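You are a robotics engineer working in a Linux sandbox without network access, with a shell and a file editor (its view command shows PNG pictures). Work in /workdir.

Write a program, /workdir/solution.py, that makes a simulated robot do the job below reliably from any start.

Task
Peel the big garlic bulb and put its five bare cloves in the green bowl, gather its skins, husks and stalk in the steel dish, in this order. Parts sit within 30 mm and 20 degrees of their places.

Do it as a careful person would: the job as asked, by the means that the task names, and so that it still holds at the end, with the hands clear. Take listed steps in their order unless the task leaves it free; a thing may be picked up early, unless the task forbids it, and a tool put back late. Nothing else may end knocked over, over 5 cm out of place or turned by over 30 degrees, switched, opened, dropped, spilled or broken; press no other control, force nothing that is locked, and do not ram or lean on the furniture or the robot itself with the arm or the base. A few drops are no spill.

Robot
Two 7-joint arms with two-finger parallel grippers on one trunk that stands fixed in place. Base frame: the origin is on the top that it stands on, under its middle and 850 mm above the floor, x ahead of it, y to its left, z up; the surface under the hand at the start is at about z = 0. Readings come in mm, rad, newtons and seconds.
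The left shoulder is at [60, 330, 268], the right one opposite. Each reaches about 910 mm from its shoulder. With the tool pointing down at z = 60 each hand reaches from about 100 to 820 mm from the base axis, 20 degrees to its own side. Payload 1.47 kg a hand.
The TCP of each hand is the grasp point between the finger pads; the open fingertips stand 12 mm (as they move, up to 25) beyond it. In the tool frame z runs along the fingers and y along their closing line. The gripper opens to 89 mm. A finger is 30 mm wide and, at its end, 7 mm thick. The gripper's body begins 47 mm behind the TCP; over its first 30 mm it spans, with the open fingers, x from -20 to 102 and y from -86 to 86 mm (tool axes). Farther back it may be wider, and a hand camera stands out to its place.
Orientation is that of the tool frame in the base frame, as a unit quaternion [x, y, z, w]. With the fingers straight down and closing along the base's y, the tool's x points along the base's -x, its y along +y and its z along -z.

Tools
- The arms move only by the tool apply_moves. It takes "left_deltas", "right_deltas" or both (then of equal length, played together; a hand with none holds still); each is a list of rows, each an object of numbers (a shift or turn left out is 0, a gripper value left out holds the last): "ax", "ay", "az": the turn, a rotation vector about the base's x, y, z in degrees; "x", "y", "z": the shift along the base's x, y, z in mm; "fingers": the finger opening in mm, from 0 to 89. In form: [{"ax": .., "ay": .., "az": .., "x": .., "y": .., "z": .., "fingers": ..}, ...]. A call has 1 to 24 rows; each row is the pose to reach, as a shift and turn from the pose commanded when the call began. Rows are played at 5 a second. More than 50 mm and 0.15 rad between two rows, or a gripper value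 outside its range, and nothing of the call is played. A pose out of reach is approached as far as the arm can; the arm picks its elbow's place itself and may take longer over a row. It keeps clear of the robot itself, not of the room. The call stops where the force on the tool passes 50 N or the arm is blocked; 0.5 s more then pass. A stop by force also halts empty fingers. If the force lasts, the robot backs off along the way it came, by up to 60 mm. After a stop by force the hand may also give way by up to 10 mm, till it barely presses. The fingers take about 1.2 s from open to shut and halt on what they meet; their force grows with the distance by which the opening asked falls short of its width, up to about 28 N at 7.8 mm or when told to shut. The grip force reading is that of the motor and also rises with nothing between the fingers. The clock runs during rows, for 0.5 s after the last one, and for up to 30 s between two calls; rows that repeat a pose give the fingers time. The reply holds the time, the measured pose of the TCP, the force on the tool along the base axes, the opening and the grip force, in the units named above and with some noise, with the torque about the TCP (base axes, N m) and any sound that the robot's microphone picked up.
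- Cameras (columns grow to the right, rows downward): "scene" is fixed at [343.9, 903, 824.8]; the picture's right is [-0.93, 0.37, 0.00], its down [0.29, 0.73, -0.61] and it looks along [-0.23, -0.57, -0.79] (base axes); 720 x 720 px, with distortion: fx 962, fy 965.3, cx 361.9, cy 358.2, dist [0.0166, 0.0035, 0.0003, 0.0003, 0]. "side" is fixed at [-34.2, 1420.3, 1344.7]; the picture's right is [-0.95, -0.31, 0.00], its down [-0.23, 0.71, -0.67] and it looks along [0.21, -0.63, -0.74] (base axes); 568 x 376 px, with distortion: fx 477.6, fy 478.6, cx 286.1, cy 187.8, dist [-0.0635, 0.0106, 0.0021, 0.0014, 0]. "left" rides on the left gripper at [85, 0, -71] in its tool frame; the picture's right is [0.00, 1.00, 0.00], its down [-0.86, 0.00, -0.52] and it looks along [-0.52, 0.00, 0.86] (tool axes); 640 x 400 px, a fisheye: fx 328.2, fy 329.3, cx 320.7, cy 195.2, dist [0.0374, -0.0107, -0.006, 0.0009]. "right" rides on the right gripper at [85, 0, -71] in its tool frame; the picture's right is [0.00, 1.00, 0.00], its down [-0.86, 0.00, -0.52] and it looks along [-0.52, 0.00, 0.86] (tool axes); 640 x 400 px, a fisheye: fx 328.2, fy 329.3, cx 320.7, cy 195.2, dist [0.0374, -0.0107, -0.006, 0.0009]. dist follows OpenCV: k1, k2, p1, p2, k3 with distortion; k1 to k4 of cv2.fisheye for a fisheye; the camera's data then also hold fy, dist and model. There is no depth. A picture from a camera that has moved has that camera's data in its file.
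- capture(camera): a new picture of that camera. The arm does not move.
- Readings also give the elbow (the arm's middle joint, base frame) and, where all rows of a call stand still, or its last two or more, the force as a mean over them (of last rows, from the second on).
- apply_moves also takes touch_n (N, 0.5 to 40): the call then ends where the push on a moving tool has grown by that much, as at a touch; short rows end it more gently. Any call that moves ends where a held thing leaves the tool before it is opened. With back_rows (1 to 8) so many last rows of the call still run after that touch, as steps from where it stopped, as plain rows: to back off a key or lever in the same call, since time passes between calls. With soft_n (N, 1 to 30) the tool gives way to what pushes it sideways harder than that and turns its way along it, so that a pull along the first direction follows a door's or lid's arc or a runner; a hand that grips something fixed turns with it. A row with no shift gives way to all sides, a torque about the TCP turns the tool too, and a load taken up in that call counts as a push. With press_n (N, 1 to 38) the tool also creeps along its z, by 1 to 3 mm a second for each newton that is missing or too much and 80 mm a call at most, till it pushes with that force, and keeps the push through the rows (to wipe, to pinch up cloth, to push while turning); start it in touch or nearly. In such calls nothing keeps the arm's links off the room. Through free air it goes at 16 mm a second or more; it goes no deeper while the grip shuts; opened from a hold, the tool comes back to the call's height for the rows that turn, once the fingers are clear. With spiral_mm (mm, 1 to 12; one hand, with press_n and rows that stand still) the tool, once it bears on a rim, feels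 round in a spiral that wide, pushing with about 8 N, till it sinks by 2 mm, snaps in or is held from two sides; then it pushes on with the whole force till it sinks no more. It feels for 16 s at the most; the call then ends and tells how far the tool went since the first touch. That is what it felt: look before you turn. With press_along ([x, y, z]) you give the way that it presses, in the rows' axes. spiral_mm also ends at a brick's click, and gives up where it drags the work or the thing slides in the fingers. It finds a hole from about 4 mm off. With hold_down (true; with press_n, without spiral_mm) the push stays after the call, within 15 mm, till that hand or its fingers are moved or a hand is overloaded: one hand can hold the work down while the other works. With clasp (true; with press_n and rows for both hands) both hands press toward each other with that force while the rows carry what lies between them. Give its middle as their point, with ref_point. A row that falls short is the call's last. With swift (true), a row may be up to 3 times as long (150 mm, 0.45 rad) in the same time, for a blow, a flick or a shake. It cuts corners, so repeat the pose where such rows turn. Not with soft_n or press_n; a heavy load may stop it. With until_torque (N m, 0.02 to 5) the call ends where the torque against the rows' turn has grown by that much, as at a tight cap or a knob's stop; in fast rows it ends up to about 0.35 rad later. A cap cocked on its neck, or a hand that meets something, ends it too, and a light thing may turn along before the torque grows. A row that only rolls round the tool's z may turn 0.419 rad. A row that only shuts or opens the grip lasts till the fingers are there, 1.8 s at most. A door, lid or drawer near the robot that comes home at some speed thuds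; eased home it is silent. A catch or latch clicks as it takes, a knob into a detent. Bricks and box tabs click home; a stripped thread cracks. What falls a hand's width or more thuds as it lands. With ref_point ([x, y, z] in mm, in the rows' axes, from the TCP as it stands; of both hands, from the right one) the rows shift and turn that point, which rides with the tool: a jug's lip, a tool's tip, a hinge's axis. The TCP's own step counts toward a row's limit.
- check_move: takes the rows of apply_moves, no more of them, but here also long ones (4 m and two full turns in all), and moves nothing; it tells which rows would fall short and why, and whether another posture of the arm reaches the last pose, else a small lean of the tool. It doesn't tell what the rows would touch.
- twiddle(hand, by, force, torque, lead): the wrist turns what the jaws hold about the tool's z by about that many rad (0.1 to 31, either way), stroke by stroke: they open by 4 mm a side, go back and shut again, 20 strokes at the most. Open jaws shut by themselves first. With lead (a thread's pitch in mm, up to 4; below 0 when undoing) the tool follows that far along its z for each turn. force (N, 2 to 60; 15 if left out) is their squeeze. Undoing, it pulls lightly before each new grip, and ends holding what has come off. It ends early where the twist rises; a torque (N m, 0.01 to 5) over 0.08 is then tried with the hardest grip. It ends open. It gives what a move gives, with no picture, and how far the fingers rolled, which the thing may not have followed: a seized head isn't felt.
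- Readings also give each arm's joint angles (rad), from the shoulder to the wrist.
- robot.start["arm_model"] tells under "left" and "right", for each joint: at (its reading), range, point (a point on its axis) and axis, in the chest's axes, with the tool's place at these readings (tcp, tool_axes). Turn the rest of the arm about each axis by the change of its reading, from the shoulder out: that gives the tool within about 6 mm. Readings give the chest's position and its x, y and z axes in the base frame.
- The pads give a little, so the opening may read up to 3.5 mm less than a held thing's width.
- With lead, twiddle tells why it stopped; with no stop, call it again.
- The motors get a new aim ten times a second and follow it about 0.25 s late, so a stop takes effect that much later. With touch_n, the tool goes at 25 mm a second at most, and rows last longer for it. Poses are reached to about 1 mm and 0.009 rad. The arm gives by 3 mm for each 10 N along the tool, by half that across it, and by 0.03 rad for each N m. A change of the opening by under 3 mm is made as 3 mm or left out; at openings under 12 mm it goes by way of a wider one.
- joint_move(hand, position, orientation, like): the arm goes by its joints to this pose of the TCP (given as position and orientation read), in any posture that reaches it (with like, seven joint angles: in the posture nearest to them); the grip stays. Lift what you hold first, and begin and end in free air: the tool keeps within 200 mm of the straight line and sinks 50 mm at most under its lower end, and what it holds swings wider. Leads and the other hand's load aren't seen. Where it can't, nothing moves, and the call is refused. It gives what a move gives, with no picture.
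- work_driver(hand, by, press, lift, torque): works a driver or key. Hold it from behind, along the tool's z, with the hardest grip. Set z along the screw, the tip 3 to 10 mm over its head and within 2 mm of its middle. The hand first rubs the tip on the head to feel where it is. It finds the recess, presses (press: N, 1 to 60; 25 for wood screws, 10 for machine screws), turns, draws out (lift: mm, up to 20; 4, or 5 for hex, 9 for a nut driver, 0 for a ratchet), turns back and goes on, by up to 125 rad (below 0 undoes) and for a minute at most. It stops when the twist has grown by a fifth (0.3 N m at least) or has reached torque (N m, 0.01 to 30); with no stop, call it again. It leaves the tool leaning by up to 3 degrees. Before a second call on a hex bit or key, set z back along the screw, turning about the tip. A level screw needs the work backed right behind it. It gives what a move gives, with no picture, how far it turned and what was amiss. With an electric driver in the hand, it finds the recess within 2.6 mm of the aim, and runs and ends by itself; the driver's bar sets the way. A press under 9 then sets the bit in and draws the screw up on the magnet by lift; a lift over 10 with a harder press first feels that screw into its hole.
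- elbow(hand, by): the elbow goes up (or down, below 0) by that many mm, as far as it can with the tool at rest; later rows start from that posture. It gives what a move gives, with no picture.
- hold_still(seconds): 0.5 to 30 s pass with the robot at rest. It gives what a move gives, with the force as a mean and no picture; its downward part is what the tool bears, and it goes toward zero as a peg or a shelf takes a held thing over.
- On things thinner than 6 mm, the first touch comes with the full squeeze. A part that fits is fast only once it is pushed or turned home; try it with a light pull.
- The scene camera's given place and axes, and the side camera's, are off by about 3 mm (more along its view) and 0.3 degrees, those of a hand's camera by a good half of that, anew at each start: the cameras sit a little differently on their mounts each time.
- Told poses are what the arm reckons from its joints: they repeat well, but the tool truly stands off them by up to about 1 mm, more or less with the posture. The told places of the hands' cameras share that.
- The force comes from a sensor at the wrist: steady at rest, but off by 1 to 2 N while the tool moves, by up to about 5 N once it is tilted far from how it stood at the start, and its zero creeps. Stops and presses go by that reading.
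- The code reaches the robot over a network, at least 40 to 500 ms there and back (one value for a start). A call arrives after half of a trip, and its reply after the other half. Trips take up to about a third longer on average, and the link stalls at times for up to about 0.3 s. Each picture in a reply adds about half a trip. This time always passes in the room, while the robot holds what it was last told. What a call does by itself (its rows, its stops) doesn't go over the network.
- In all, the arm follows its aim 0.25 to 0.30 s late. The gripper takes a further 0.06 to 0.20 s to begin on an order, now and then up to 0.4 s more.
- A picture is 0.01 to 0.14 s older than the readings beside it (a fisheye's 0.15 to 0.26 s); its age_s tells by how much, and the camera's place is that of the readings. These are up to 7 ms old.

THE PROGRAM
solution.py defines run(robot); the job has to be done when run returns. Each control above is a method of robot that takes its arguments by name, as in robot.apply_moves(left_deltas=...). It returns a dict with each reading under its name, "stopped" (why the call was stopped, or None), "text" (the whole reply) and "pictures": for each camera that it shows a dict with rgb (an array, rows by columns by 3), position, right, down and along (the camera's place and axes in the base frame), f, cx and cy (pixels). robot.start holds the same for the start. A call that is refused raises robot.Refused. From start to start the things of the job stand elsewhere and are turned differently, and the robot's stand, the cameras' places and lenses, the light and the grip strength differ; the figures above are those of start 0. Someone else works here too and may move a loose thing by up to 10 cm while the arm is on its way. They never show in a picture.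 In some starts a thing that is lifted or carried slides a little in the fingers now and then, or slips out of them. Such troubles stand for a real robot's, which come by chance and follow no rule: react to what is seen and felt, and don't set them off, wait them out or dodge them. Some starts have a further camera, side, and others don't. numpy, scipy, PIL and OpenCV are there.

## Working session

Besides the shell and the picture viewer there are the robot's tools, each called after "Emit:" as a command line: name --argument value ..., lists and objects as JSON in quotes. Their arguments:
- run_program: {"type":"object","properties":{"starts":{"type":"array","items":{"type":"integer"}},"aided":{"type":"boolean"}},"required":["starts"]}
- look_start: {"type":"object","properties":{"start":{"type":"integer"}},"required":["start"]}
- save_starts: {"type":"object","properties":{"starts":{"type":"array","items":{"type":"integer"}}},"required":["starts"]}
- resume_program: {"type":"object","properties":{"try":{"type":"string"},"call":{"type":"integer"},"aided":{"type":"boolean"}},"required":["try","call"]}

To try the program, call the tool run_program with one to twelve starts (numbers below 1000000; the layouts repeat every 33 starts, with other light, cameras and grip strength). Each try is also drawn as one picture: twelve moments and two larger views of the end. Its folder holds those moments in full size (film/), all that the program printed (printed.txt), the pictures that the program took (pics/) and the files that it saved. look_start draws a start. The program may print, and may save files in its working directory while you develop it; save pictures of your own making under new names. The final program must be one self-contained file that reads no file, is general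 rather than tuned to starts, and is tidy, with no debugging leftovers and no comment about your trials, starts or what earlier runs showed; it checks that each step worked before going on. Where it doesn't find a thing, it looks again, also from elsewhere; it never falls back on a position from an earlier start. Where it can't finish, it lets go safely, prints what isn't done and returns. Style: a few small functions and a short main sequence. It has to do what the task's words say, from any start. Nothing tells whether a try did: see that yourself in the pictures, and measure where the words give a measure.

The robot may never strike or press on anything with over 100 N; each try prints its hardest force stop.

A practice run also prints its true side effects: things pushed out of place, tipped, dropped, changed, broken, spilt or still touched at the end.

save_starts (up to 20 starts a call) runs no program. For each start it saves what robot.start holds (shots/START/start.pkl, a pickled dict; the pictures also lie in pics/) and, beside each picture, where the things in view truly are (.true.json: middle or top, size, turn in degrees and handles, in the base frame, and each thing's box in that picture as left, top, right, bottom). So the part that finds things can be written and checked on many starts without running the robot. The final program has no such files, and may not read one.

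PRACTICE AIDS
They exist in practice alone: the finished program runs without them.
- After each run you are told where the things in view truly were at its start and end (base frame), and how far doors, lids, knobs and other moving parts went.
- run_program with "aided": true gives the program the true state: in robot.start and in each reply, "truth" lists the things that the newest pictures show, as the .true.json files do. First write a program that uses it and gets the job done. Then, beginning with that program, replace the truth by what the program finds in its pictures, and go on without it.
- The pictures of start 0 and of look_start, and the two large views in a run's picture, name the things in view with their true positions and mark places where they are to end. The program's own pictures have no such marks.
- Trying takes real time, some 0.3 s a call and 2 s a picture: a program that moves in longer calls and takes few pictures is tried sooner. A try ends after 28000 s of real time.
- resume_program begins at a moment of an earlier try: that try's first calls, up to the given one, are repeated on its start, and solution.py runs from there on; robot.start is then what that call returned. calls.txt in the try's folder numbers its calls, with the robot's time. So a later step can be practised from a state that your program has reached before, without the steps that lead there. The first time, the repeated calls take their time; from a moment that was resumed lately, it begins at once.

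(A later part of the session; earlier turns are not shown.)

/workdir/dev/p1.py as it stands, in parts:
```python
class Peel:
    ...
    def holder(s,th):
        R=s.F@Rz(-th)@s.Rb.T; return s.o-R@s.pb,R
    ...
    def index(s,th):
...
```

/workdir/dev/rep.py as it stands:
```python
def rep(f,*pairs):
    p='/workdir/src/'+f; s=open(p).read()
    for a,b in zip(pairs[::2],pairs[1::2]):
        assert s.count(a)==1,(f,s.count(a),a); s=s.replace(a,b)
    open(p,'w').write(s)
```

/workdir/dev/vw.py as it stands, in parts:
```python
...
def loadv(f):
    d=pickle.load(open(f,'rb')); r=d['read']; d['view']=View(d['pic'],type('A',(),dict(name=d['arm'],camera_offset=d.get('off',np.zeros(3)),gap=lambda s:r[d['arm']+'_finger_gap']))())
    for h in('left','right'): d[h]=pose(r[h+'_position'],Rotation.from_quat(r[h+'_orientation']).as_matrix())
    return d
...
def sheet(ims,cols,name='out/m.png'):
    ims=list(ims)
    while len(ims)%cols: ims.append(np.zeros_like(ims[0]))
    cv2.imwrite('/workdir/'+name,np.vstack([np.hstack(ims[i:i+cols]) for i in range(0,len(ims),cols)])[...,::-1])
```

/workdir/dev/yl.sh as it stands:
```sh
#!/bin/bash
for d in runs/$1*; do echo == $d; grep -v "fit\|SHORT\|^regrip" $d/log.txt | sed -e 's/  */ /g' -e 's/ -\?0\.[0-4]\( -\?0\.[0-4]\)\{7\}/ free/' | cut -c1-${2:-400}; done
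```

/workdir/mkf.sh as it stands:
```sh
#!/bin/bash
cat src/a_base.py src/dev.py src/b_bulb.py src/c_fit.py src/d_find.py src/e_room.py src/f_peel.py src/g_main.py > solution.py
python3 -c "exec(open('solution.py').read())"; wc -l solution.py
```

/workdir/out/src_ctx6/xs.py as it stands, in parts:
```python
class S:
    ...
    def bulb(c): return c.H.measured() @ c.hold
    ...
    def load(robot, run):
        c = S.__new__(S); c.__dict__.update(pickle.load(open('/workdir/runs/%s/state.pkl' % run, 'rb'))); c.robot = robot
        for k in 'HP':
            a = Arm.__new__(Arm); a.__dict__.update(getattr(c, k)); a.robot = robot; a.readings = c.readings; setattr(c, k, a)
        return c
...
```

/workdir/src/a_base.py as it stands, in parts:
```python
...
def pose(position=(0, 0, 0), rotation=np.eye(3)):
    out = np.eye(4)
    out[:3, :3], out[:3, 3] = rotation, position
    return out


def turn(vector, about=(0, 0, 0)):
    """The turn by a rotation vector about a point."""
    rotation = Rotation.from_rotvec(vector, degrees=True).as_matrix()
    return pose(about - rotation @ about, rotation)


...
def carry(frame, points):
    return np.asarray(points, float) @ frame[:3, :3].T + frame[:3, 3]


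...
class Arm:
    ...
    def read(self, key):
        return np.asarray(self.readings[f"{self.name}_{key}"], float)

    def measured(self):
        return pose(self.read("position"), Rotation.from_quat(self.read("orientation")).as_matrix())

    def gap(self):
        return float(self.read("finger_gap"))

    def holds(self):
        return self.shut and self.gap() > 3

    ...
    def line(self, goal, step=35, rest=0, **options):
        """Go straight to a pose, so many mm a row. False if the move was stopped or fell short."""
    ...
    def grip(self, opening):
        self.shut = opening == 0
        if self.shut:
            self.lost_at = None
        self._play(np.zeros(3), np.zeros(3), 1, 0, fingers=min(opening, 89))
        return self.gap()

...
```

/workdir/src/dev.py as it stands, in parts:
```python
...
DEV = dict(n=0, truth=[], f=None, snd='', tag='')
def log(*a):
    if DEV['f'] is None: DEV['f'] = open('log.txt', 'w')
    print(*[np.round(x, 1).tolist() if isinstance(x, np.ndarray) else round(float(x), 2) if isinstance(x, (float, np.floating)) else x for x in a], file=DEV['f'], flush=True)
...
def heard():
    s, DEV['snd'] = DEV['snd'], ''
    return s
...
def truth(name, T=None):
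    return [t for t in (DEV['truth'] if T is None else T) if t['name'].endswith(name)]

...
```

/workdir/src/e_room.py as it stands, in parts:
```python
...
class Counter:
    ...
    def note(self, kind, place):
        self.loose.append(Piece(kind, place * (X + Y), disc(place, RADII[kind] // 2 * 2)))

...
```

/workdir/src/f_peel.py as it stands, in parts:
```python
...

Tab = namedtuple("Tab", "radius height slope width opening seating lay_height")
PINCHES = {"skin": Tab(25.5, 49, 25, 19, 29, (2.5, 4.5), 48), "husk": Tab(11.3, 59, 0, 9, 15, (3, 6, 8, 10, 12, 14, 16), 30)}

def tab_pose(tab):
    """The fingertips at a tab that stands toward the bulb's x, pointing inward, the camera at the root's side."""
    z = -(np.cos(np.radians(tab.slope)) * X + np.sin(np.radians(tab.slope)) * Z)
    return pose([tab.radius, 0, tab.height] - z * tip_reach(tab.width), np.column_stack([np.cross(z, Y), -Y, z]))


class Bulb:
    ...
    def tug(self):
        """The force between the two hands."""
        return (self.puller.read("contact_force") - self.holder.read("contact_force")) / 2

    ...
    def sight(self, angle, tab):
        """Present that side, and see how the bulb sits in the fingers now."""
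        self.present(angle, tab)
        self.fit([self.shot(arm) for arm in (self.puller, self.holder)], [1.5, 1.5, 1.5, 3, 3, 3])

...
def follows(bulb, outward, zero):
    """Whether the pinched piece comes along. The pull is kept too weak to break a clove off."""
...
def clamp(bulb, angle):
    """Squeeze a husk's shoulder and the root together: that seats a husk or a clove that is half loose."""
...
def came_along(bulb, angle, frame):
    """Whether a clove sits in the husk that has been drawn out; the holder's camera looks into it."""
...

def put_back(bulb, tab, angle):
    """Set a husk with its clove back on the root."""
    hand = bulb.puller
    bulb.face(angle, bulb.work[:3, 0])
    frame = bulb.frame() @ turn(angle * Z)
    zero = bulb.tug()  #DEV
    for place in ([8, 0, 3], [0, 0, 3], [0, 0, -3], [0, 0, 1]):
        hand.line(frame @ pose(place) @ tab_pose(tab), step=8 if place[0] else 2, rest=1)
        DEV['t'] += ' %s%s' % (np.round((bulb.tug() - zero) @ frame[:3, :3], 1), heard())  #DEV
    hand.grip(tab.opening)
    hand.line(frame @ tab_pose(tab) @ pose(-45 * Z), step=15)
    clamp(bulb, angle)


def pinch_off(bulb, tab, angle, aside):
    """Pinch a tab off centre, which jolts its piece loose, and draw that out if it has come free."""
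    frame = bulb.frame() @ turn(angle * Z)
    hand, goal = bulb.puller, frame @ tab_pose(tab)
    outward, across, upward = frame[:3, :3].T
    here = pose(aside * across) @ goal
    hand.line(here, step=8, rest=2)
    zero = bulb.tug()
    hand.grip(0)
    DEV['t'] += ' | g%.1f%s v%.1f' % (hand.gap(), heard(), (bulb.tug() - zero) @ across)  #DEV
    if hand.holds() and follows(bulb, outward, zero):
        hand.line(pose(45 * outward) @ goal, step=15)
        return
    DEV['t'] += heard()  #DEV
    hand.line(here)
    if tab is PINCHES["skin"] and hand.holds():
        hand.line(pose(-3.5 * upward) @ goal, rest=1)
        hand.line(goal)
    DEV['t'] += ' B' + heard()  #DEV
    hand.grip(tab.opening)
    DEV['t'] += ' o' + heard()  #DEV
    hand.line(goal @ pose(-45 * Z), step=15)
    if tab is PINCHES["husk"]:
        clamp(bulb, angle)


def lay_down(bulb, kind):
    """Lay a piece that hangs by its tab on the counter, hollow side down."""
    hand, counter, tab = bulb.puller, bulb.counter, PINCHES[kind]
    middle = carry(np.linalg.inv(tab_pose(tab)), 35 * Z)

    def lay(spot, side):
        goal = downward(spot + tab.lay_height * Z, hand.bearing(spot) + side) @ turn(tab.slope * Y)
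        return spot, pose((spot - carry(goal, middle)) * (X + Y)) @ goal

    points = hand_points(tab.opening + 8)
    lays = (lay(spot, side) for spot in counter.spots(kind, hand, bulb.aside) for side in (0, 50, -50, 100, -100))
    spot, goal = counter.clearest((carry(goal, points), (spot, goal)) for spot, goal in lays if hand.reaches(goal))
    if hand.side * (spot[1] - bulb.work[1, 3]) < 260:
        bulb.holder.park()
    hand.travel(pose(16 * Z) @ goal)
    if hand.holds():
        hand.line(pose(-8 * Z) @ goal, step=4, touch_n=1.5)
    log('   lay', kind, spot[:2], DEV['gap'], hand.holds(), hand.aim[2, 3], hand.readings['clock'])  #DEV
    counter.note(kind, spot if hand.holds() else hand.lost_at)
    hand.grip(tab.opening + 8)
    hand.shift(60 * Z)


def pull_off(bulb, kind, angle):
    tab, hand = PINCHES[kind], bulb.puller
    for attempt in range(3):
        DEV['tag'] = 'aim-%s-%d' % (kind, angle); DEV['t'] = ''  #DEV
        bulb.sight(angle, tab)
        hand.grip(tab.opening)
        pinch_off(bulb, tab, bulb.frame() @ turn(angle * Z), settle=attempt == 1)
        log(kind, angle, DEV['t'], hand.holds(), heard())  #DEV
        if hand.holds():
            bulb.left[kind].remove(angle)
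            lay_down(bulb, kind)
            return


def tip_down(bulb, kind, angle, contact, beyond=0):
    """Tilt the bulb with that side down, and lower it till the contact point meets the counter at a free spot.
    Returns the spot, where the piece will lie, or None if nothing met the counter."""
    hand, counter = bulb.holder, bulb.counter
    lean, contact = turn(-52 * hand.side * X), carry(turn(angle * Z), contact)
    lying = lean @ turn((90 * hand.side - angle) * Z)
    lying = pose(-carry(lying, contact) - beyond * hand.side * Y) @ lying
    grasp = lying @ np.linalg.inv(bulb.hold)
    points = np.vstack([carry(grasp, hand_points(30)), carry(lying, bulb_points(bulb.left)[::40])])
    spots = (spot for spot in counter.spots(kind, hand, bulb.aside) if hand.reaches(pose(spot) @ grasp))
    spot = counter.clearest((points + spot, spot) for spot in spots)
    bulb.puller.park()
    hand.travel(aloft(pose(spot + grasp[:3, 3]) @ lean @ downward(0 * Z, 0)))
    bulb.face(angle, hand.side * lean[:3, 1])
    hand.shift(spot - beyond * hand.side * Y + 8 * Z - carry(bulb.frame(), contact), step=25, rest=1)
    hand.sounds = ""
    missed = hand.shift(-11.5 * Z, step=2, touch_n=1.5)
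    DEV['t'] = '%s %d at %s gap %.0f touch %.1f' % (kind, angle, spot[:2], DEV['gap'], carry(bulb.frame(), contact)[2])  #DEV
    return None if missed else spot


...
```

```bash
cd /workdir && cp src/f_peel.py out/f_peel_ctx8.py && python3 - <<'EOF'
exec(open('/workdir/dev/rep.py').read())
s=open('src/f_peel.py').read()
a=s.index('def pinch_off('); b=s.index('def lay_down(')
s=s[:a]+'''def pinch_off(bulb, tab, frame, aside):
    """Pinch a tab off centre, which jolts its piece loose, and draw that out. False if it hasn't come free."""
    hand, here = bulb.puller, frame @ pose(aside * Y) @ tab_pose(tab)
    hand.grip(tab.opening)
    hand.line(here, step=8, rest=2)
    zero = bulb.tug()
    hand.grip(0)
    DEV['t'] += ' | g%.1f%s v%.1f' % (hand.gap(), heard(), (bulb.tug() - zero) @ frame[:3, 1])  #DEV
    if hand.holds() and not follows(bulb, frame[:3, 0], zero):
        DEV['t'] += heard()  #DEV
        hand.line(here)
        return False
    hand.line(frame @ pose(45 * X) @ tab_pose(tab), step=15)
    return True


def reseat(bulb, kind, angle):
    """Let go of a piece that has not come free and press it home, so that the next pinch can jolt it again."""
    hand, tab, frame = bulb.puller, PINCHES[kind], bulb.frame() @ turn(angle * Z)
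    if kind == "skin":
        hand.line(frame @ pose(-3.5 * Z) @ tab_pose(tab), rest=1)
        hand.line(frame @ tab_pose(tab))
    DEV['t'] += ' B' + heard()  #DEV
    hand.grip(tab.opening)
    DEV['t'] += ' o' + heard()  #DEV
    hand.line(frame @ tab_pose(tab) @ pose(-45 * Z), step=15)
    if kind == "husk":
        clamp(bulb, angle)


'''+s[b:]
a=s.index('def pull_off('); b=s.index('def tip_down(')
s=s[:a]+'''def pull_off(bulb, kind, angle):
    """Take a skin or a husk off by its tab, and lay it down."""
    tab, hand = PINCHES[kind], bulb.puller
    for aside in (1.5, -1.5, 1.5, -1.5):
        DEV['tag'] = 'aim-%s-%d' % (kind, angle); DEV['t'] = ''  #DEV
        bulb.sight(angle, tab)
        frame = bulb.frame() @ turn(angle * Z)
        if not pinch_off(bulb, tab, frame, aside):
            reseat(bulb, kind, angle)
        elif hand.holds() and kind == "husk" and came_along(bulb, angle, frame):
            put_back(bulb, angle)
        else:
            log(kind, angle, DEV['t'], hand.holds(), heard(), dev_state(bulb))  #DEV
            bulb.left[kind].remove(angle)
            lay_down(bulb, kind)
            return
        log(kind, angle, DEV['t'], 'AGAIN', heard(), dev_state(bulb))  #DEV


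'''+s[b:]
open('src/f_peel.py','w').write(s)
rep('f_peel.py','opening seating lay_height','opening lay_height','19, 29, (2.5, 4.5), 48','19, 29, 48','15, (3, 6, 8, 10, 12, 14, 16), 30','15, 30',
'''def put_back(bulb, tab, angle):
    """Set a husk with its clove back on the root."""
    hand = bulb.puller
''','''def put_back(bulb, angle):
    """Set a husk with its clove back on the root."""
    hand, tab = bulb.puller, PINCHES["husk"]
''','''    hand.grip(tab.opening)
    hand.line(frame @ tab_pose(tab) @ pose(-45 * Z), step=15)
    clamp(bulb, angle)


def pinch_off''','''    reseat(bulb, "husk", angle)


def pinch_off''',
'''    middle = carry(np.linalg.inv(tab_pose(tab)), 35 * Z)
''','''    middle = carry(np.linalg.inv(tab_pose(tab)), 35 * Z)
    if not hand.holds():
        counter.note(kind, hand.lost_at)
        return
''')
open('src/dev.py','a').write('''def dev_state(bulb):
    if not DEV['truth']: return ''
    inv = np.linalg.inv(pose(bulb.mismatch) @ bulb.holder.measured() @ bulb.hold); n = dict(skin=0, husk=0, clove=0)
    for k in n:
        n[k] = sum(t['centre'][2] > 50 and 'big' in t['name'] or t['centre'][2] > 50 and k == 'husk' for t in truth(k))
    return 'up s%(skin)d h%(husk)d c%(clove)d' % n
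''')
EOF
./mkf.sh; sed -n '/^def put_back/,/^def tip_down/p' src/f_peel.py
```

```text
1191 solution.py
def put_back(bulb, angle):
    """Set a husk with its clove back on the root."""
    hand, tab = bulb.puller, PINCHES["husk"]
    bulb.face(angle, bulb.work[:3, 0])
    frame = bulb.frame() @ turn(angle * Z)
    zero = bulb.tug()  #DEV
    for place in ([8, 0, 3], [0, 0, 3], [0, 0, -3], [0, 0, 1]):
        hand.line(frame @ pose(place) @ tab_pose(tab), step=8 if place[0] else 2, rest=1)
        DEV['t'] += ' %s%s' % (np.round((bulb.tug() - zero) @ frame[:3, :3], 1), heard())  #DEV
    reseat(bulb, "husk", angle)


def pinch_off(bulb, tab, frame, aside):
    """Pinch a tab off centre, which jolts its piece loose, and draw that out. False if it hasn't come free."""
    hand, here = bulb.puller, frame @ pose(aside * Y) @ tab_pose(tab)
    hand.grip(tab.opening)
    hand.line(here, step=8, rest=2)
    zero = bulb.tug()
    hand.grip(0)
    DEV['t'] += ' | g%.1f%s v%.1f' % (hand.gap(), heard(), (bulb.tug() - zero) @ frame[:3, 1])  #DEV
    if hand.holds() and not follows(bulb, frame[:3, 0], zero):
        DEV['t'] += heard()  #DEV
        hand.line(here)
        return False
    hand.line(frame @ pose(45 * X) @ tab_pose(tab), step=15)
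    return True


def reseat(bulb, kind, angle):
    """Let go of a piece that has not come free and press it home, so that the next pinch can jolt it again."""
    hand, tab, frame = bulb.puller, PINCHES[kind], bulb.frame() @ turn(angle * Z)
    if kind == "skin":
        hand.line(frame @ pose(-3.5 * Z) @ tab_pose(tab), rest=1)
        hand.line(frame @ tab_pose(tab))
    DEV['t'] += ' B' + heard()  #DEV
    hand.grip(tab.opening)
    DEV['t'] += ' o' + heard()  #DEV
    hand.line(frame @ tab_pose(tab) @ pose(-45 * Z), step=15)
    if kind == "husk":
        clamp(bulb, angle)


def lay_down(bulb, kind):
    """Lay a piece that hangs by its tab on the counter, hollow side down."""
    hand, counter, tab = bulb.puller, bulb.counter, PINCHES[kind]
    middle = carry(np.linalg.inv(tab_pose(tab)), 35 * Z)
    if not hand.holds():
        counter.note(kind, hand.lost_at)
        return

    def lay(spot, side):
        goal = downward(spot + tab.lay_height * Z, hand.bearing(spot) + side) @ turn(tab.slope * Y)
        return spot, pose((spot - carry(goal, middle)) * (X + Y)) @ goal

    points = hand_points(tab.opening + 8)
    lays = (lay(spot, side) for spot in counter.spots(kind, hand, bulb.aside) for side in (0, 50, -50, 100, -100))
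    spot, goal = counter.clearest((carry(goal, points), (spot, goal)) for spot, goal in lays if hand.reaches(goal))
    if hand.side * (spot[1] - bulb.work[1, 3]) < 260:
        bulb.holder.park()
    hand.travel(pose(16 * Z) @ goal)
    if hand.holds():
        hand.line(pose(-8 * Z) @ goal, step=4, touch_n=1.5)
    log('   lay', kind, spot[:2], DEV['gap'], hand.holds(), hand.aim[2, 3], hand.readings['clock'])  #DEV
    counter.note(kind, spot if hand.holds() else hand.lost_at)
    hand.grip(tab.opening + 8)
    hand.shift(60 * Z)


def pull_off(bulb, kind, angle):
    """Take a skin or a husk off by its tab, and lay it down."""
    tab, hand = PINCHES[kind], bulb.puller
    for aside in (1.5, -1.5, 1.5, -1.5):
        DEV['tag'] = 'aim-%s-%d' % (kind, angle); DEV['t'] = ''  #DEV
        bulb.sight(angle, tab)
        frame = bulb.frame() @ turn(angle * Z)
        if not pinch_off(bulb, tab, frame, aside):
            reseat(bulb, kind, angle)
        elif hand.holds() and kind == "husk" and came_along(bulb, angle, frame):
            put_back(bulb, angle)
        else:
            log(kind, angle, DEV['t'], hand.holds(), heard(), dev_state(bulb))  #DEV
            bulb.left[kind].remove(angle)
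            lay_down(bulb, kind)
            return
        log(kind, angle, DEV['t'], 'AGAIN', heard(), dev_state(bulb))  #DEV


def tip_down(bulb, kind, angle, contact, beyond=0):
```

Emit:
run_program --starts '[38,51,37,89]' --aided true

```text
start 38: the program ran to its end; ended at 1610 s after 963 calls; force stops 0; side effects: none; picture: runs/089_start38/film.png
truly, at the start (base frame, mm): bowl middle [394.0, -206.0, 34.0], turned -1.0 degrees; steel dish middle [238.0, 82.0, 30.0], turned -112.0 degrees; purple garlic husk middle [185.0, -129.0, 38.0], turned -91.0 degrees; purple garlic husk middle [195.0, -114.0, 38.0], turned -90.0 degrees; purple garlic husk middle [186.0, -98.0, 38.0], turned -91.0 degrees; purple garlic husk middle [164.0, -100.0, 38.0], turned -91.0 degrees; purple garlic husk middle [164.0, -126.0, 38.0], turned -91.0 degrees; big garlic skin middle [178.0, -129.0, 32.0], turned -91.0 degrees; big garlic skin middle [179.0, -98.0, 32.0], turned -91.0 degrees; big garlic stalk middle [179.0, -113.0, 52.0], turned -91.0 degrees; little garlic board middle [179.0, -113.0, 4.0], turned -91.0 degrees
truly, at the end (base frame, mm): bowl middle [395.0, -217.0, 34.0], turned 3.0 degrees; big garlic clove middle [386.0, -239.0, 16.0], turned 94.0 degrees; big garlic clove middle [392.0, -218.0, 42.0], turned 167.0 degrees; big garlic clove middle [383.0, -199.0, 10.0], turned 102.0 degrees; big garlic clove middle [397.0, -210.0, 14.0], turned -124.0 degrees; big garlic clove middle [383.0, -219.0, 26.0], turned 98.0 degrees; steel dish middle [205.0, 220.0, 30.0], turned -104.0 degrees; purple garlic husk middle [156.0, 299.0, 15.0], turned -13.0 degrees; purple garlic husk middle [166.0, 301.0, 14.0], turned -61.0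 degrees; purple garlic husk middle [234.0, 233.0, 12.0], turned -18.0 degrees; purple garlic husk middle [185.0, 300.0, 20.0], turned 166.0 degrees; purple garlic husk middle [218.0, 300.0, 7.0], turned 101.0 degrees; big garlic skin middle [181.0, 266.0, 19.0], turned -136.0 degrees; big garlic skin middle [265.0, 275.0, 18.0], turned -120.0 degrees; big garlic stalk middle [212.0, 208.0, 11.0], turned -127.0 degrees; garlic bulb middle [290.0, 661.0, 27.0], turned -109.0 degrees

start 51: the program ran to its end; ended at 1777 s after 1102 calls; force stops 0; side effects: none; picture: runs/089_start51/film.png
truly, at the start (base frame, mm): bowl middle [431.0, -194.0, 34.0], turned -60.0 degrees; steel dish middle [262.0, 194.0, 30.0], turned -30.0 degrees; purple garlic husk middle [181.0, -47.0, 38.0], turned -79.0 degrees; purple garlic husk middle [187.0, -30.0, 38.0], turned -79.0 degrees; purple garlic husk middle [175.0, -16.0, 38.0], turned -79.0 degrees; purple garlic husk middle [154.0, -23.0, 38.0], turned -79.0 degrees; purple garlic husk middle [159.0, -48.0, 38.0], turned -79.0 degrees; big garlic skin middle [174.0, -48.0, 32.0], turned -79.0 degrees; big garlic skin middle [168.0, -17.0, 32.0], turned -79.0 degrees; big garlic stalk middle [171.0, -33.0, 52.0], turned -79.0 degrees; little garlic board middle [171.0, -33.0, 4.0], turned -79.0 degrees
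truly, at the end (base frame, mm): bowl middle [451.0, -202.0, 34.0], turned -63.0 degrees; big garlic clove middle [462.0, -209.0, 15.0], turned 162.0 degrees; big garlic clove middle [432.0, -213.0, 13.0], turned 145.0 degrees; big garlic clove middle [440.0, -190.0, 12.0], turned 139.0 degrees; big garlic clove middle [452.0, -227.0, 9.0], turned -84.0 degrees; big garlic clove middle [451.0, -209.0, 18.0], turned 37.0 degrees; steel dish middle [262.0, 194.0, 30.0], turned -30.0 degrees; purple garlic husk middle [243.0, 162.0, 15.0], turned 4.0 degrees; purple garlic husk middle [282.0, 220.0, 13.0], turned 135.0 degrees; purple garlic husk middle [228.0, 233.0, 15.0], turned 46.0 degrees; purple garlic husk middle [287.0, 209.0, 8.0], turned -162.0 degrees; purple garlic husk middle [314.0, 179.0, 16.0], turned -143.0 degrees; big garlic skin middle [311.0, 172.0, 18.0], turned 146.0 degrees; big garlic skin middle [185.0, 477.0, 14.0], turned -98.0 degrees; big garlic stalk middle [226.0, 219.0, 11.0], turned -58.0 degrees; garlic bulb middle [276.0, 764.0, 27.0], turned -92.0 degrees
Not done: not every skin and husk and stalk could be gathered. Not yet gathered: 1 skin(s).

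start 37: the program ran to its end; ended at 1415 s after 878 calls; force stops 0; side effects: none; picture: runs/089_start37/film.png
truly, at the start (base frame, mm): bowl middle [264.0, 214.0, 34.0], turned -145.0 degrees; big garlic clove middle [250.0, 20.0, 26.0], turned 73.0 degrees; steel dish middle [251.0, -204.0, 30.0], turned 128.0 degrees; purple garlic husk middle [231.0, 30.0, 38.0], turned 73.0 degrees; purple garlic husk middle [218.0, 17.0, 38.0], turned 73.0 degrees; purple garlic husk middle [222.0, 0.0, 38.0], turned 73.0 degrees; purple garlic husk middle [244.0, -4.0, 38.0], turned 73.0 degrees; purple garlic husk middle [251.0, 21.0, 38.0], turned 73.0 degrees; big garlic skin middle [238.0, 28.0, 32.0], turned 73.0 degrees; big garlic skin middle [229.0, -2.0, 32.0], turned 73.0 degrees; big garlic stalk middle [233.0, 13.0, 52.0], turned 73.0 degrees; little garlic board middle [233.0, 13.0, 4.0], turned 73.0 degrees
truly, at the end (base frame, mm): bowl middle [265.0, 214.0, 34.0], turned -145.0 degrees; big garlic clove middle [265.0, 219.0, 15.0], turned 169.0 degrees; big garlic clove middle [287.0, 200.0, 13.0], turned 82.0 degrees; big garlic clove middle [269.0, 195.0, 16.0], turned 16.0 degrees; big garlic clove middle [249.0, 236.0, 9.0], turned -168.0 degrees; big garlic clove middle [241.0, 199.0, 9.0], turned -23.0 degrees; steel dish middle [251.0, -204.0, 30.0], turned 128.0 degrees; purple garlic husk middle [258.0, -261.0, 15.0], turned -126.0 degrees; purple garlic husk middle [217.0, -230.0, 14.0], turned -146.0 degrees; purple garlic husk middle [288.0, -168.0, 15.0], turned 165.0 degrees; purple garlic husk middle [247.0, -186.0, 16.0], turned -32.0 degrees; purple garlic husk middle [177.0, -189.0, 7.0], turned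 -3.0 degrees; big garlic skin middle [271.0, -209.0, 19.0], turned -12.0 degrees; big garlic skin middle [232.0, -168.0, 19.0], turned -143.0 degrees; big garlic stalk middle [279.0, -215.0, 24.0], turned 175.0 degrees; garlic bulb middle [111.0, -761.0, 27.0], turned 99.0 degrees
truly, parts that move: right pantry cupboard door turns from 0 (shut) to 90 (open) degrees: 0 at the start, 0 to 0 on the way, 0 at the end

start 89: the program crashed; ended at 748 s after 474 calls; force stops 0; side effects: big garlic is still touched; picture: runs/089_start89/film.png
truly, at the start (base frame, mm): bowl middle [345.0, 100.0, 34.0], turned 95.0 degrees; big garlic clove middle [233.0, 287.0, 26.0], turned -66.0 degrees; big garlic clove middle [215.0, 276.0, 26.0], turned -66.0 degrees; steel dish middle [112.0, 534.0, 30.0], turned -54.0 degrees; purple garlic husk middle [246.0, 259.0, 38.0], turned -66.0 degrees; purple garlic husk middle [248.0, 278.0, 38.0], turned -66.0 degrees; purple garlic husk middle [233.0, 288.0, 38.0], turned -66.0 degrees; purple garlic husk middle [214.0, 277.0, 38.0], turned -66.0 degrees; purple garlic husk middle [225.0, 253.0, 38.0], turned -66.0 degrees; big garlic skin middle [239.0, 257.0, 32.0], turned -66.0 degrees; big garlic skin middle [226.0, 285.0, 32.0], turned -66.0 degrees; big garlic stalk middle [233.0, 271.0, 52.0], turned -66.0 degrees
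truly, at the end (base frame, mm): bowl middle [345.0, 100.0, 34.0], turned 95.0 degrees; big garlic clove middle [383.0, 461.0, 11.0], turned -18.0 degrees; big garlic clove middle [381.0, 293.0, 11.0], turned -19.0 degrees; big garlic clove middle [402.0, 367.0, 5.0], turned 38.0 degrees; big garlic clove middle [408.0, 409.0, 10.0], turned -127.0 degrees; big garlic clove middle [356.0, 435.0, 11.0], turned 145.0 degrees; steel dish middle [112.0, 534.0, 30.0], turned -54.0 degrees; purple garlic husk middle [268.0, -90.0, 11.0], turned -28.0 degrees; purple garlic husk middle [319.0, -142.0, 10.0], turned -56.0 degrees; purple garlic husk middle [397.0, -151.0, 11.0], turned -128.0 degrees; purple garlic husk middle [333.0, -50.0, 13.0], turned -175.0 degrees; purple garlic husk middle [400.0, -81.0, 13.0], turned 66.0 degrees; big garlic skin middle [376.0, -283.0, 15.0], turned -70.0 degrees; big garlic skin middle [346.0, -206.0, 15.0], turned 125.0 degrees; big garlic stalk middle [350.0, -68.0, 130.0], turned -126.0 degrees; mortar middle [248.0, -612.0, 45.0], turned -90.0 degrees
Traceback (most recent call last):
  File "solution.py", line 1182, in run
    lay_stalk(bulb)
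    ~~~~~~~~~^^^^^^
  File "solution.py", line 1070, in lay_stalk
    spot = tip_down(bulb, "stalk", azimuth(-np.linalg.inv(bulb.hold)[:3, 0]), (9, 0, 9), beyond=44)
  File "solution.py", line 1027, in tip_down
    hand.travel(aloft(pose(spot + grasp[:3, 3]) @ lean @ downward(0 * Z, 0)))
                           ~~~~~^~~~~~~~~~~~~~
TypeError: unsupported operand type(s) for +: 'NoneType' and 'float'
```

```bash
cd /workdir; dev/yl.sh 089_start38 230 | grep -v "^ look\|^ put\|^pick.*gap [0-9.]*$" | head -90
```

```text
== runs/089_start38
search {'bulb': [182.0, -108.0], 'bowl': [394.0, -204.0], 'dish': [242.0, 86.0]}
foreign [('skin', [288.0, 663.0])]
 locate bulb [178.0, -108.0] 0.18 last [182.0, -108.0] true [179.0, -113.0]
bulb [178.3, -112.0] -93.0 true ([179.0, -113.0, 52.0], -91.0)
skin 0 | g18.4<pop> v0.0 free True up s2 h5 c0
 lay skin [400.0, 480.0] 20.0 True 49.4 137.8
skin 180 | g18.8<pop> v-0.3 free True up s1 h5 c0
 lay skin [370.0, 400.0] 20.0 True 48.3 178.8
inspect skin [(0, 0.94), (180, 0.74)] []
husk 162 | g8.8<pop> v-0.2 free cream 0.00 purple 0.57 True up s0 h5 c4
 lay husk [400.0, 330.0] 12.73 True 30.2 231.7
husk 90 | g8.8<pop> v-0.3 free cream 0.00 purple 0.88 True up s0 h4 c5
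 lay husk [400.0, 260.0] 11.64 True 31.0 274.2
husk 18 | g8.8<pop> v0.2 0.3 1.2 B o CLAMP g30.0 [-0.8 -0.3 -2.7] <snap> o AGAIN up s0 h3 c5
husk 18 | g8.8<pop> v0.6 0.2 0.3 2.0 B o CLAMP g30.4 [-1.4 -0.4 -2.7] <snap> o AGAIN up s0 h3 c5
husk 18 | g8.8<pop> v0.0 free cream 0.00 purple 0.98 True up s0 h3 c5
 lay husk [400.0, 190.0] 12.68 True 31.2 390.1
husk 306 | g8.8 v-0.7 0.2 0.1 1.4 B o CLAMP g30.8 [-0.7 -0.6 -3. ] o AGAIN up s0 h2 c5
husk 306 | g8.8<pop> v0.7 -0.3 -0.3 1.0 B o CLAMP g30.0 [-0.6 -0.8 -3.2] <snap> o AGAIN up s0 h2 c5
husk 306 | g8.8 v-0.1 1.1 B o CLAMP g30.8 [-1.3 -0.5 -3. ] o AGAIN up s0 h2 c5
husk 306 | g8.8<pop> v0.0 free cream 0.00 purple 0.60 True up s0 h2 c5
 lay husk [400.0, 80.0] 11.36 True 29.7 544.6
husk 234 | g8.8<pop> v-0.3 -0.2 0.8 B o CLAMP g29.6 [-1.1 -0.3 -2.5] <snap> o AGAIN up s0 h1 c5
husk 234 | g8.8<pop> v0.0 0.2 0.6 1.4 B o CLAMP g30.0 [-1.1 -0.7 -3.3] <snap> o AGAIN up s0 h1 c5
husk 234 | g8.8 v-0.6 0.2 0.2 0.9 B o CLAMP g30.4 [-0.4 -0.7 -3.4] o AGAIN up s0 h1 c5
husk 234 | g8.8<pop> v0.1 free cream 0.00 purple 0.66 True up s0 h1 c5
joint_move refused left [375.0, 7.2, 200.0] [0.0, 0.0, -1.0] [347.7, -5.4, 200.0] it found no way there; nothing moved
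 lay husk [400.0, 10.0] 12.0 True 32.3 699.2
inspect husk [(162, 0.0), (90, 0.0), (18, 0.0), (306, 0.0), (234, 0.0)] []
clove 18 at [ 390. -340.] gap 12 touch -1.3 1.6 4.5 -0.2pop <pop> 792.4
clove 90 at [ 380. -400.] gap 12 touch -1.0 <pop><snap> 806.2
clove 162 at [ 400. -460.] gap 17 touch 0.5 1.7 4.3 -0.9pop <pop> 823.1
clove 234 at [ 340. -470.] gap 15 touch -0.2 3.0 5.2 -0.5pop <pop> 842.6
clove 306 at [360. -30.] gap 12 touch -1.3 <pop> 860.6
inspect clove [(18, 0.07), (90, 0.88), (90, 0.99), (90, 0.96), (162, 0.88), (162, 0.63), (162, 1.0), (234, 0.03), (306, 0.05)] [90, 162]
clove 90 at [350. 220.] gap 2 touch 7.8 2.5 4.3 6.6 8.8 10.7 937.4
clove 162 at [390. -70.] gap 2 touch -2.2 2.1 -0.7pop <pop> 954.9
inspect clove [(18, 0.02), (90, 0.01), (162, 0.0), (234, 0.0), (306, 0.01)] []
stalk -32 at [360. 40.] gap 3 touch -0.2
 locate bowl [394.0, -216.0] 0.93 last [394.0, -204.0] true [395.0, -217.0]
stock [('skin', [400.0, 480.0]), ('skin', [370.0, 400.0]), ('husk', [400.0, 330.0]), ('husk', [400.0, 260.0]), ('husk', [400.0, 190.0]), ('husk', [400.0, 80.0]), ('husk', [400.0, 10.0]), ('stalk', [360.0, 40.0])] {'clove': 5, 'ski
 locate dish [210.0, 218.0] 0.47 last [240.0, 88.0] true [205.0, 220.0]
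stock [] {'clove': 5, 'skin': 2, 'husk': 5, 'stalk': 1}
DONE 1609.5 elbow (-83, [345.0, 330.0, 300.0], [-0.0, -0.0, -1.0])
```

View /workdir/runs/089_start38/film.png

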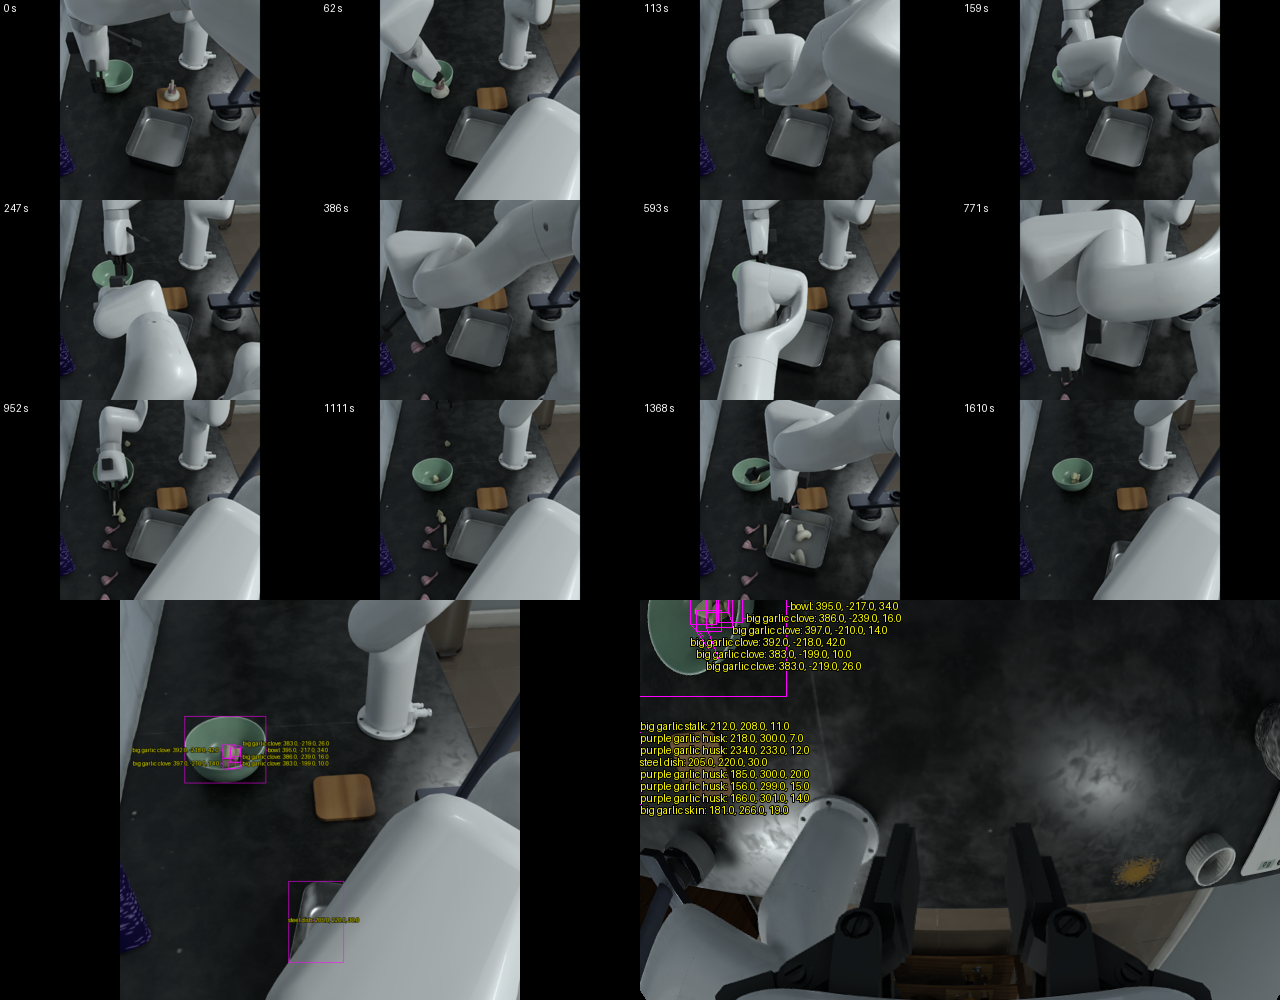

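```bash
cd /workdir && sed -n '/^stalk/,$p' runs/089_start38/log.txt | cut -c1-200
```

```text
stalk -32 at [360.  40.] gap 3 touch -0.2
  look 88 clove [390.0, -340.0] clove [2, -3] [396, 22, 17] (clove 5)
pick clove right open 43 clear 11 z 27.2 gap 24.0
   locate bowl [394.0, -216.0] 0.93 last [394.0, -204.0] true [395.0, -217.0]
   put clove True 10.91 [394.0, -216.0, 45.0] 1046.3
  look 94 clove [380.0, -400.0] 
  look 96 clove [400.0, -460.0] clove [2, 5] [408, 21, 19] (clove 4)
pick clove right open 43 clear 10 z 26.7 gap 25.2
   put clove True 10.18 [394.0, -216.2, 55.1] 1101.4
  look 100 clove [340.0, -470.0] clove [3, 1] [356, 19, 18] (clove 4)
pick clove right open 40 clear 20 z 26.4 gap 22.0
   put clove True 11.89 [396.2, -215.5, 51.3] 1140.7
  look 104 clove [360.0, -30.0] clove [4, 4] [368, 19, 19] (clove 6); clove [11, -22] [344, 19, 17] (clove 2)
pick clove right open 42 clear 1 z 26.9 gap 25.6
   put clove True 10.36 [395.9, -216.3, 56.0] 1177.5
  look 110 clove [350.0, 220.0] 
  look 112 clove [390.0, -70.0] clove [-18, 17] [352, 19, 18] (clove 2)
pick clove right open 40 clear 12 z 27.1 gap 23.2
   put clove True 10.9 [396.2, -215.6, 59.4] 1232.8
stock [('skin', [400.0, 480.0]), ('skin', [370.0, 400.0]), ('husk', [400.0, 330.0]), ('husk', [400.0, 260.0]), ('husk', [400.0, 190.0]), ('husk', [400.0, 80.0]), ('husk', [400.0, 10.0]), ('stalk', [36
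  look 120 skin [400.0, 480.0] skin [1, 7] [1596, 44, 36] ( skin 5)
pick skin left open 74 clear 14 z 27.1 gap 54.8
   put skin True 17.93 [224.7, 45.9, 54.4] 1292.5
  look 124 skin [370.0, 400.0] skin [-4, 8] [1592, 45, 35] ( skin 6)
pick skin left open 75 clear 20 z 27.2 gap 52.8
   put skin True 10.58 [260.5, 122.9, 42.5] 1333.4
  look 128 husk [400.0, 330.0] husk [3, 1] [932, 44, 26] ( husk 6)
pick husk left open 64 clear 8 z 27.0 gap 28.8
   put husk True 20.0 [273.1, 75.8, 46.0] 1372.8
  look 132 husk [400.0, 260.0] husk [2, -1] [988, 46, 25] ( husk 5)
pick husk left open 64 clear 16 z 27.2 gap 28.8
   put husk True 16.32 [213.1, 91.2, 42.8] 1413.2
  look 136 husk [400.0, 190.0] husk [0, 5] [940, 47, 24] ( husk 6)
pick husk left open 51 clear 20 z 26.8 gap 30.0
   put husk True 17.0 [190.2, 52.8, 55.0] 1453.5
  look 140 husk [400.0, 80.0] husk [4, 1] [940, 46, 23] ( husk 4)
pick husk left open 53 clear 2 z 26.7 gap 29.6
   put husk True 11.75 [290.0, 123.1, 55.1] 1495.9
  look 144 husk [400.0, 10.0] husk [0, 6] [1044, 48, 26] ( husk 6)
pick husk left open 53 clear 2 z 26.8 gap 30.0
   put husk False 11.24 [232.1, 138.4, 62.4] 1535.5
  look 148 stalk [360.0, 40.0] stalk [-7, 4] [776, 92, 9] (stalk 2)
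pick stalk left open 52 clear 1 z 27.3 gap 9.6
   locate dish [210.0, 218.0] 0.47 last [240.0, 88.0] true [205.0, 220.0]
   put stalk True 17.48 [223.6, 198.3, 54.0] 1588.2
stock [] {'clove': 5, 'skin': 2, 'husk': 5, 'stalk': 1}
DONE 1609.5 elbow (-83, [345.0, 330.0, 300.0], [-0.0, -0.0, -1.0])
```

```bash
cd /workdir && cat dev/vw.py; python3 - <<'EOF'
import pickle,glob,numpy as np
last=None
for f in sorted(glob.glob('/workdir/runs/089_start38/v/*.pkl')):
    d=pickle.load(open(f,'rb'))
    o=[(t['name'],np.round(t['centre'][:2]).tolist(),t['yaw']) for t in d['truth'] if t['name'] in('steel dish','bowl')]
    for x in o:
        if last is None: last={}
        if last.get(x[0])!=x: print(f[-7:],d['read']['clock'],d['tag'],x); last[x[0]]=x
EOF
```

```text
import sys,pickle,glob,numpy as np,cv2
exec(open('/workdir/src/a_base.py').read())
def loadv(f):
    d=pickle.load(open(f,'rb')); r=d['read']; d['view']=View(d['pic'],type('A',(),dict(name=d['arm'],camera_offset=d.get('off',np.zeros(3)),gap=lambda s:r[d['arm']+'_finger_gap']))())
    for h in('left','right'): d[h]=pose(r[h+'_position'],Rotation.from_quat(r[h+'_orientation']).as_matrix())
    return d
def zoom(v,p,half=40,px=400):
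    z=unit(p-v.origin); x=unit(np.cross(v.axes[1],z)); y=np.cross(z,x); g=np.linspace(-half,half,px)
    P=p+g[None,:,None]*x+g[:,None,None]*y
    return cv2.remap(v.rgb,v.project(P).astype(np.float32),None,cv2.INTER_CUBIC)
def sheet(ims,cols,name='out/m.png'):
    ims=list(ims)
    while len(ims)%cols: ims.append(np.zeros_like(ims[0]))
    cv2.imwrite('/workdir/'+name,np.vstack([np.hstack(ims[i:i+cols]) for i in range(0,len(ims),cols)])[...,::-1])
001.pkl 14.0 survey ('bowl', [394.0, -206.0], -1.0)
001.pkl 14.0 survey ('steel dish', [238.0, 82.0], -112.0)
080.pkl 968.2 sight ('bowl', [395.0, -217.0], 3.0)
080.pkl 968.2 sight ('steel dish', [239.0, 87.0], -111.0)
147.pkl 1542.4 piece ('steel dish', [205.0, 220.0], -104.0)
```

```bash
cd /workdir && awk '{ if ($0 ~ /15[2-4][0-9]\.[0-9]/) print }' runs/089_start38/calls.txt | cut -c1-260 | head -30; head -3 runs/089_start38/calls.txt | cut -c1-300
```

```text
916 1523.2 s joint_move
917 1523.4 s capture
918 1526.8 s joint_move
919 1527.0 s capture
920 1531.5 s joint_move
921 1533.1 s apply_moves
922 1535.5 s apply_moves
923 1537.2 s apply_moves
924 1538.4 s apply_moves
925 1539.7 s apply_moves
926 1542.4 s joint_move
927 1542.6 s capture
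928 1546.0 s joint_move
929 1546.2 s capture
930 1547.5 s apply_moves
1 1.3 s apply_moves
2 6.0 s joint_move
3 6.9 s apply_moves
```

```bash
cd /workdir && python3 - <<'EOF'
exec(open('dev/vw.py').read())
ims=[]
for n in (145,146,147,148,149,150):
    d=loadv('runs/089_start38/v/%03d.pkl'%n); im=d['view'].rgb.copy(); cv2.putText(im,'%d %.0f'%(n,d['read']['clock']),(5,20),0,0.7,(255,255,0),2); ims.append(im)
    print(n,[(t['name'][-5:],np.round(t['centre']).tolist()) for t in d['truth'] if 'husk' in t['name'] or 'dish' in t['name']])
sheet(ims,2)
EOF
```

```text
145 [(' dish', [239.0, 87.0, 30.0]), (' husk', [189.0, 54.0, 12.0]), (' husk', [207.0, 96.0, 14.0]), (' husk', [271.0, 65.0, 19.0]), (' husk', [246.0, 89.0, 187.0]), (' husk', [303.0, 124.0, 7.0])]
146 [(' dish', [239.0, 87.0, 30.0]), (' husk', [189.0, 54.0, 12.0]), (' husk', [207.0, 96.0, 14.0]), (' husk', [271.0, 65.0, 19.0]), (' husk', [238.0, 81.0, 187.0]), (' husk', [303.0, 124.0, 7.0])]
147 [(' dish', [205.0, 220.0, 30.0]), (' husk', [156.0, 298.0, 15.0]), (' husk', [166.0, 301.0, 14.0]), (' husk', [233.0, 226.0, 12.0]), (' husk', [185.0, 300.0, 20.0]), (' husk', [218.0, 300.0, 7.0])]
148 [(' dish', [205.0, 220.0, 30.0]), (' husk', [156.0, 298.0, 15.0]), (' husk', [166.0, 301.0, 14.0]), (' husk', [233.0, 226.0, 12.0]), (' husk', [185.0, 300.0, 20.0]), (' husk', [218.0, 300.0, 7.0])]
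149 [(' dish', [205.0, 220.0, 30.0]), (' husk', [156.0, 298.0, 15.0]), (' husk', [166.0, 301.0, 14.0]), (' husk', [233.0, 226.0, 12.0]), (' husk', [185.0, 300.0, 20.0]), (' husk', [218.0, 300.0, 7.0])]
150 [(' dish', [205.0, 220.0, 30.0]), (' husk', [156.0, 298.0, 15.0]), (' husk', [166.0, 301.0, 14.0]), (' husk', [233.0, 226.0, 12.0]), (' husk', [185.0, 300.0, 20.0]), (' husk', [218.0, 300.0, 7.0])]
```

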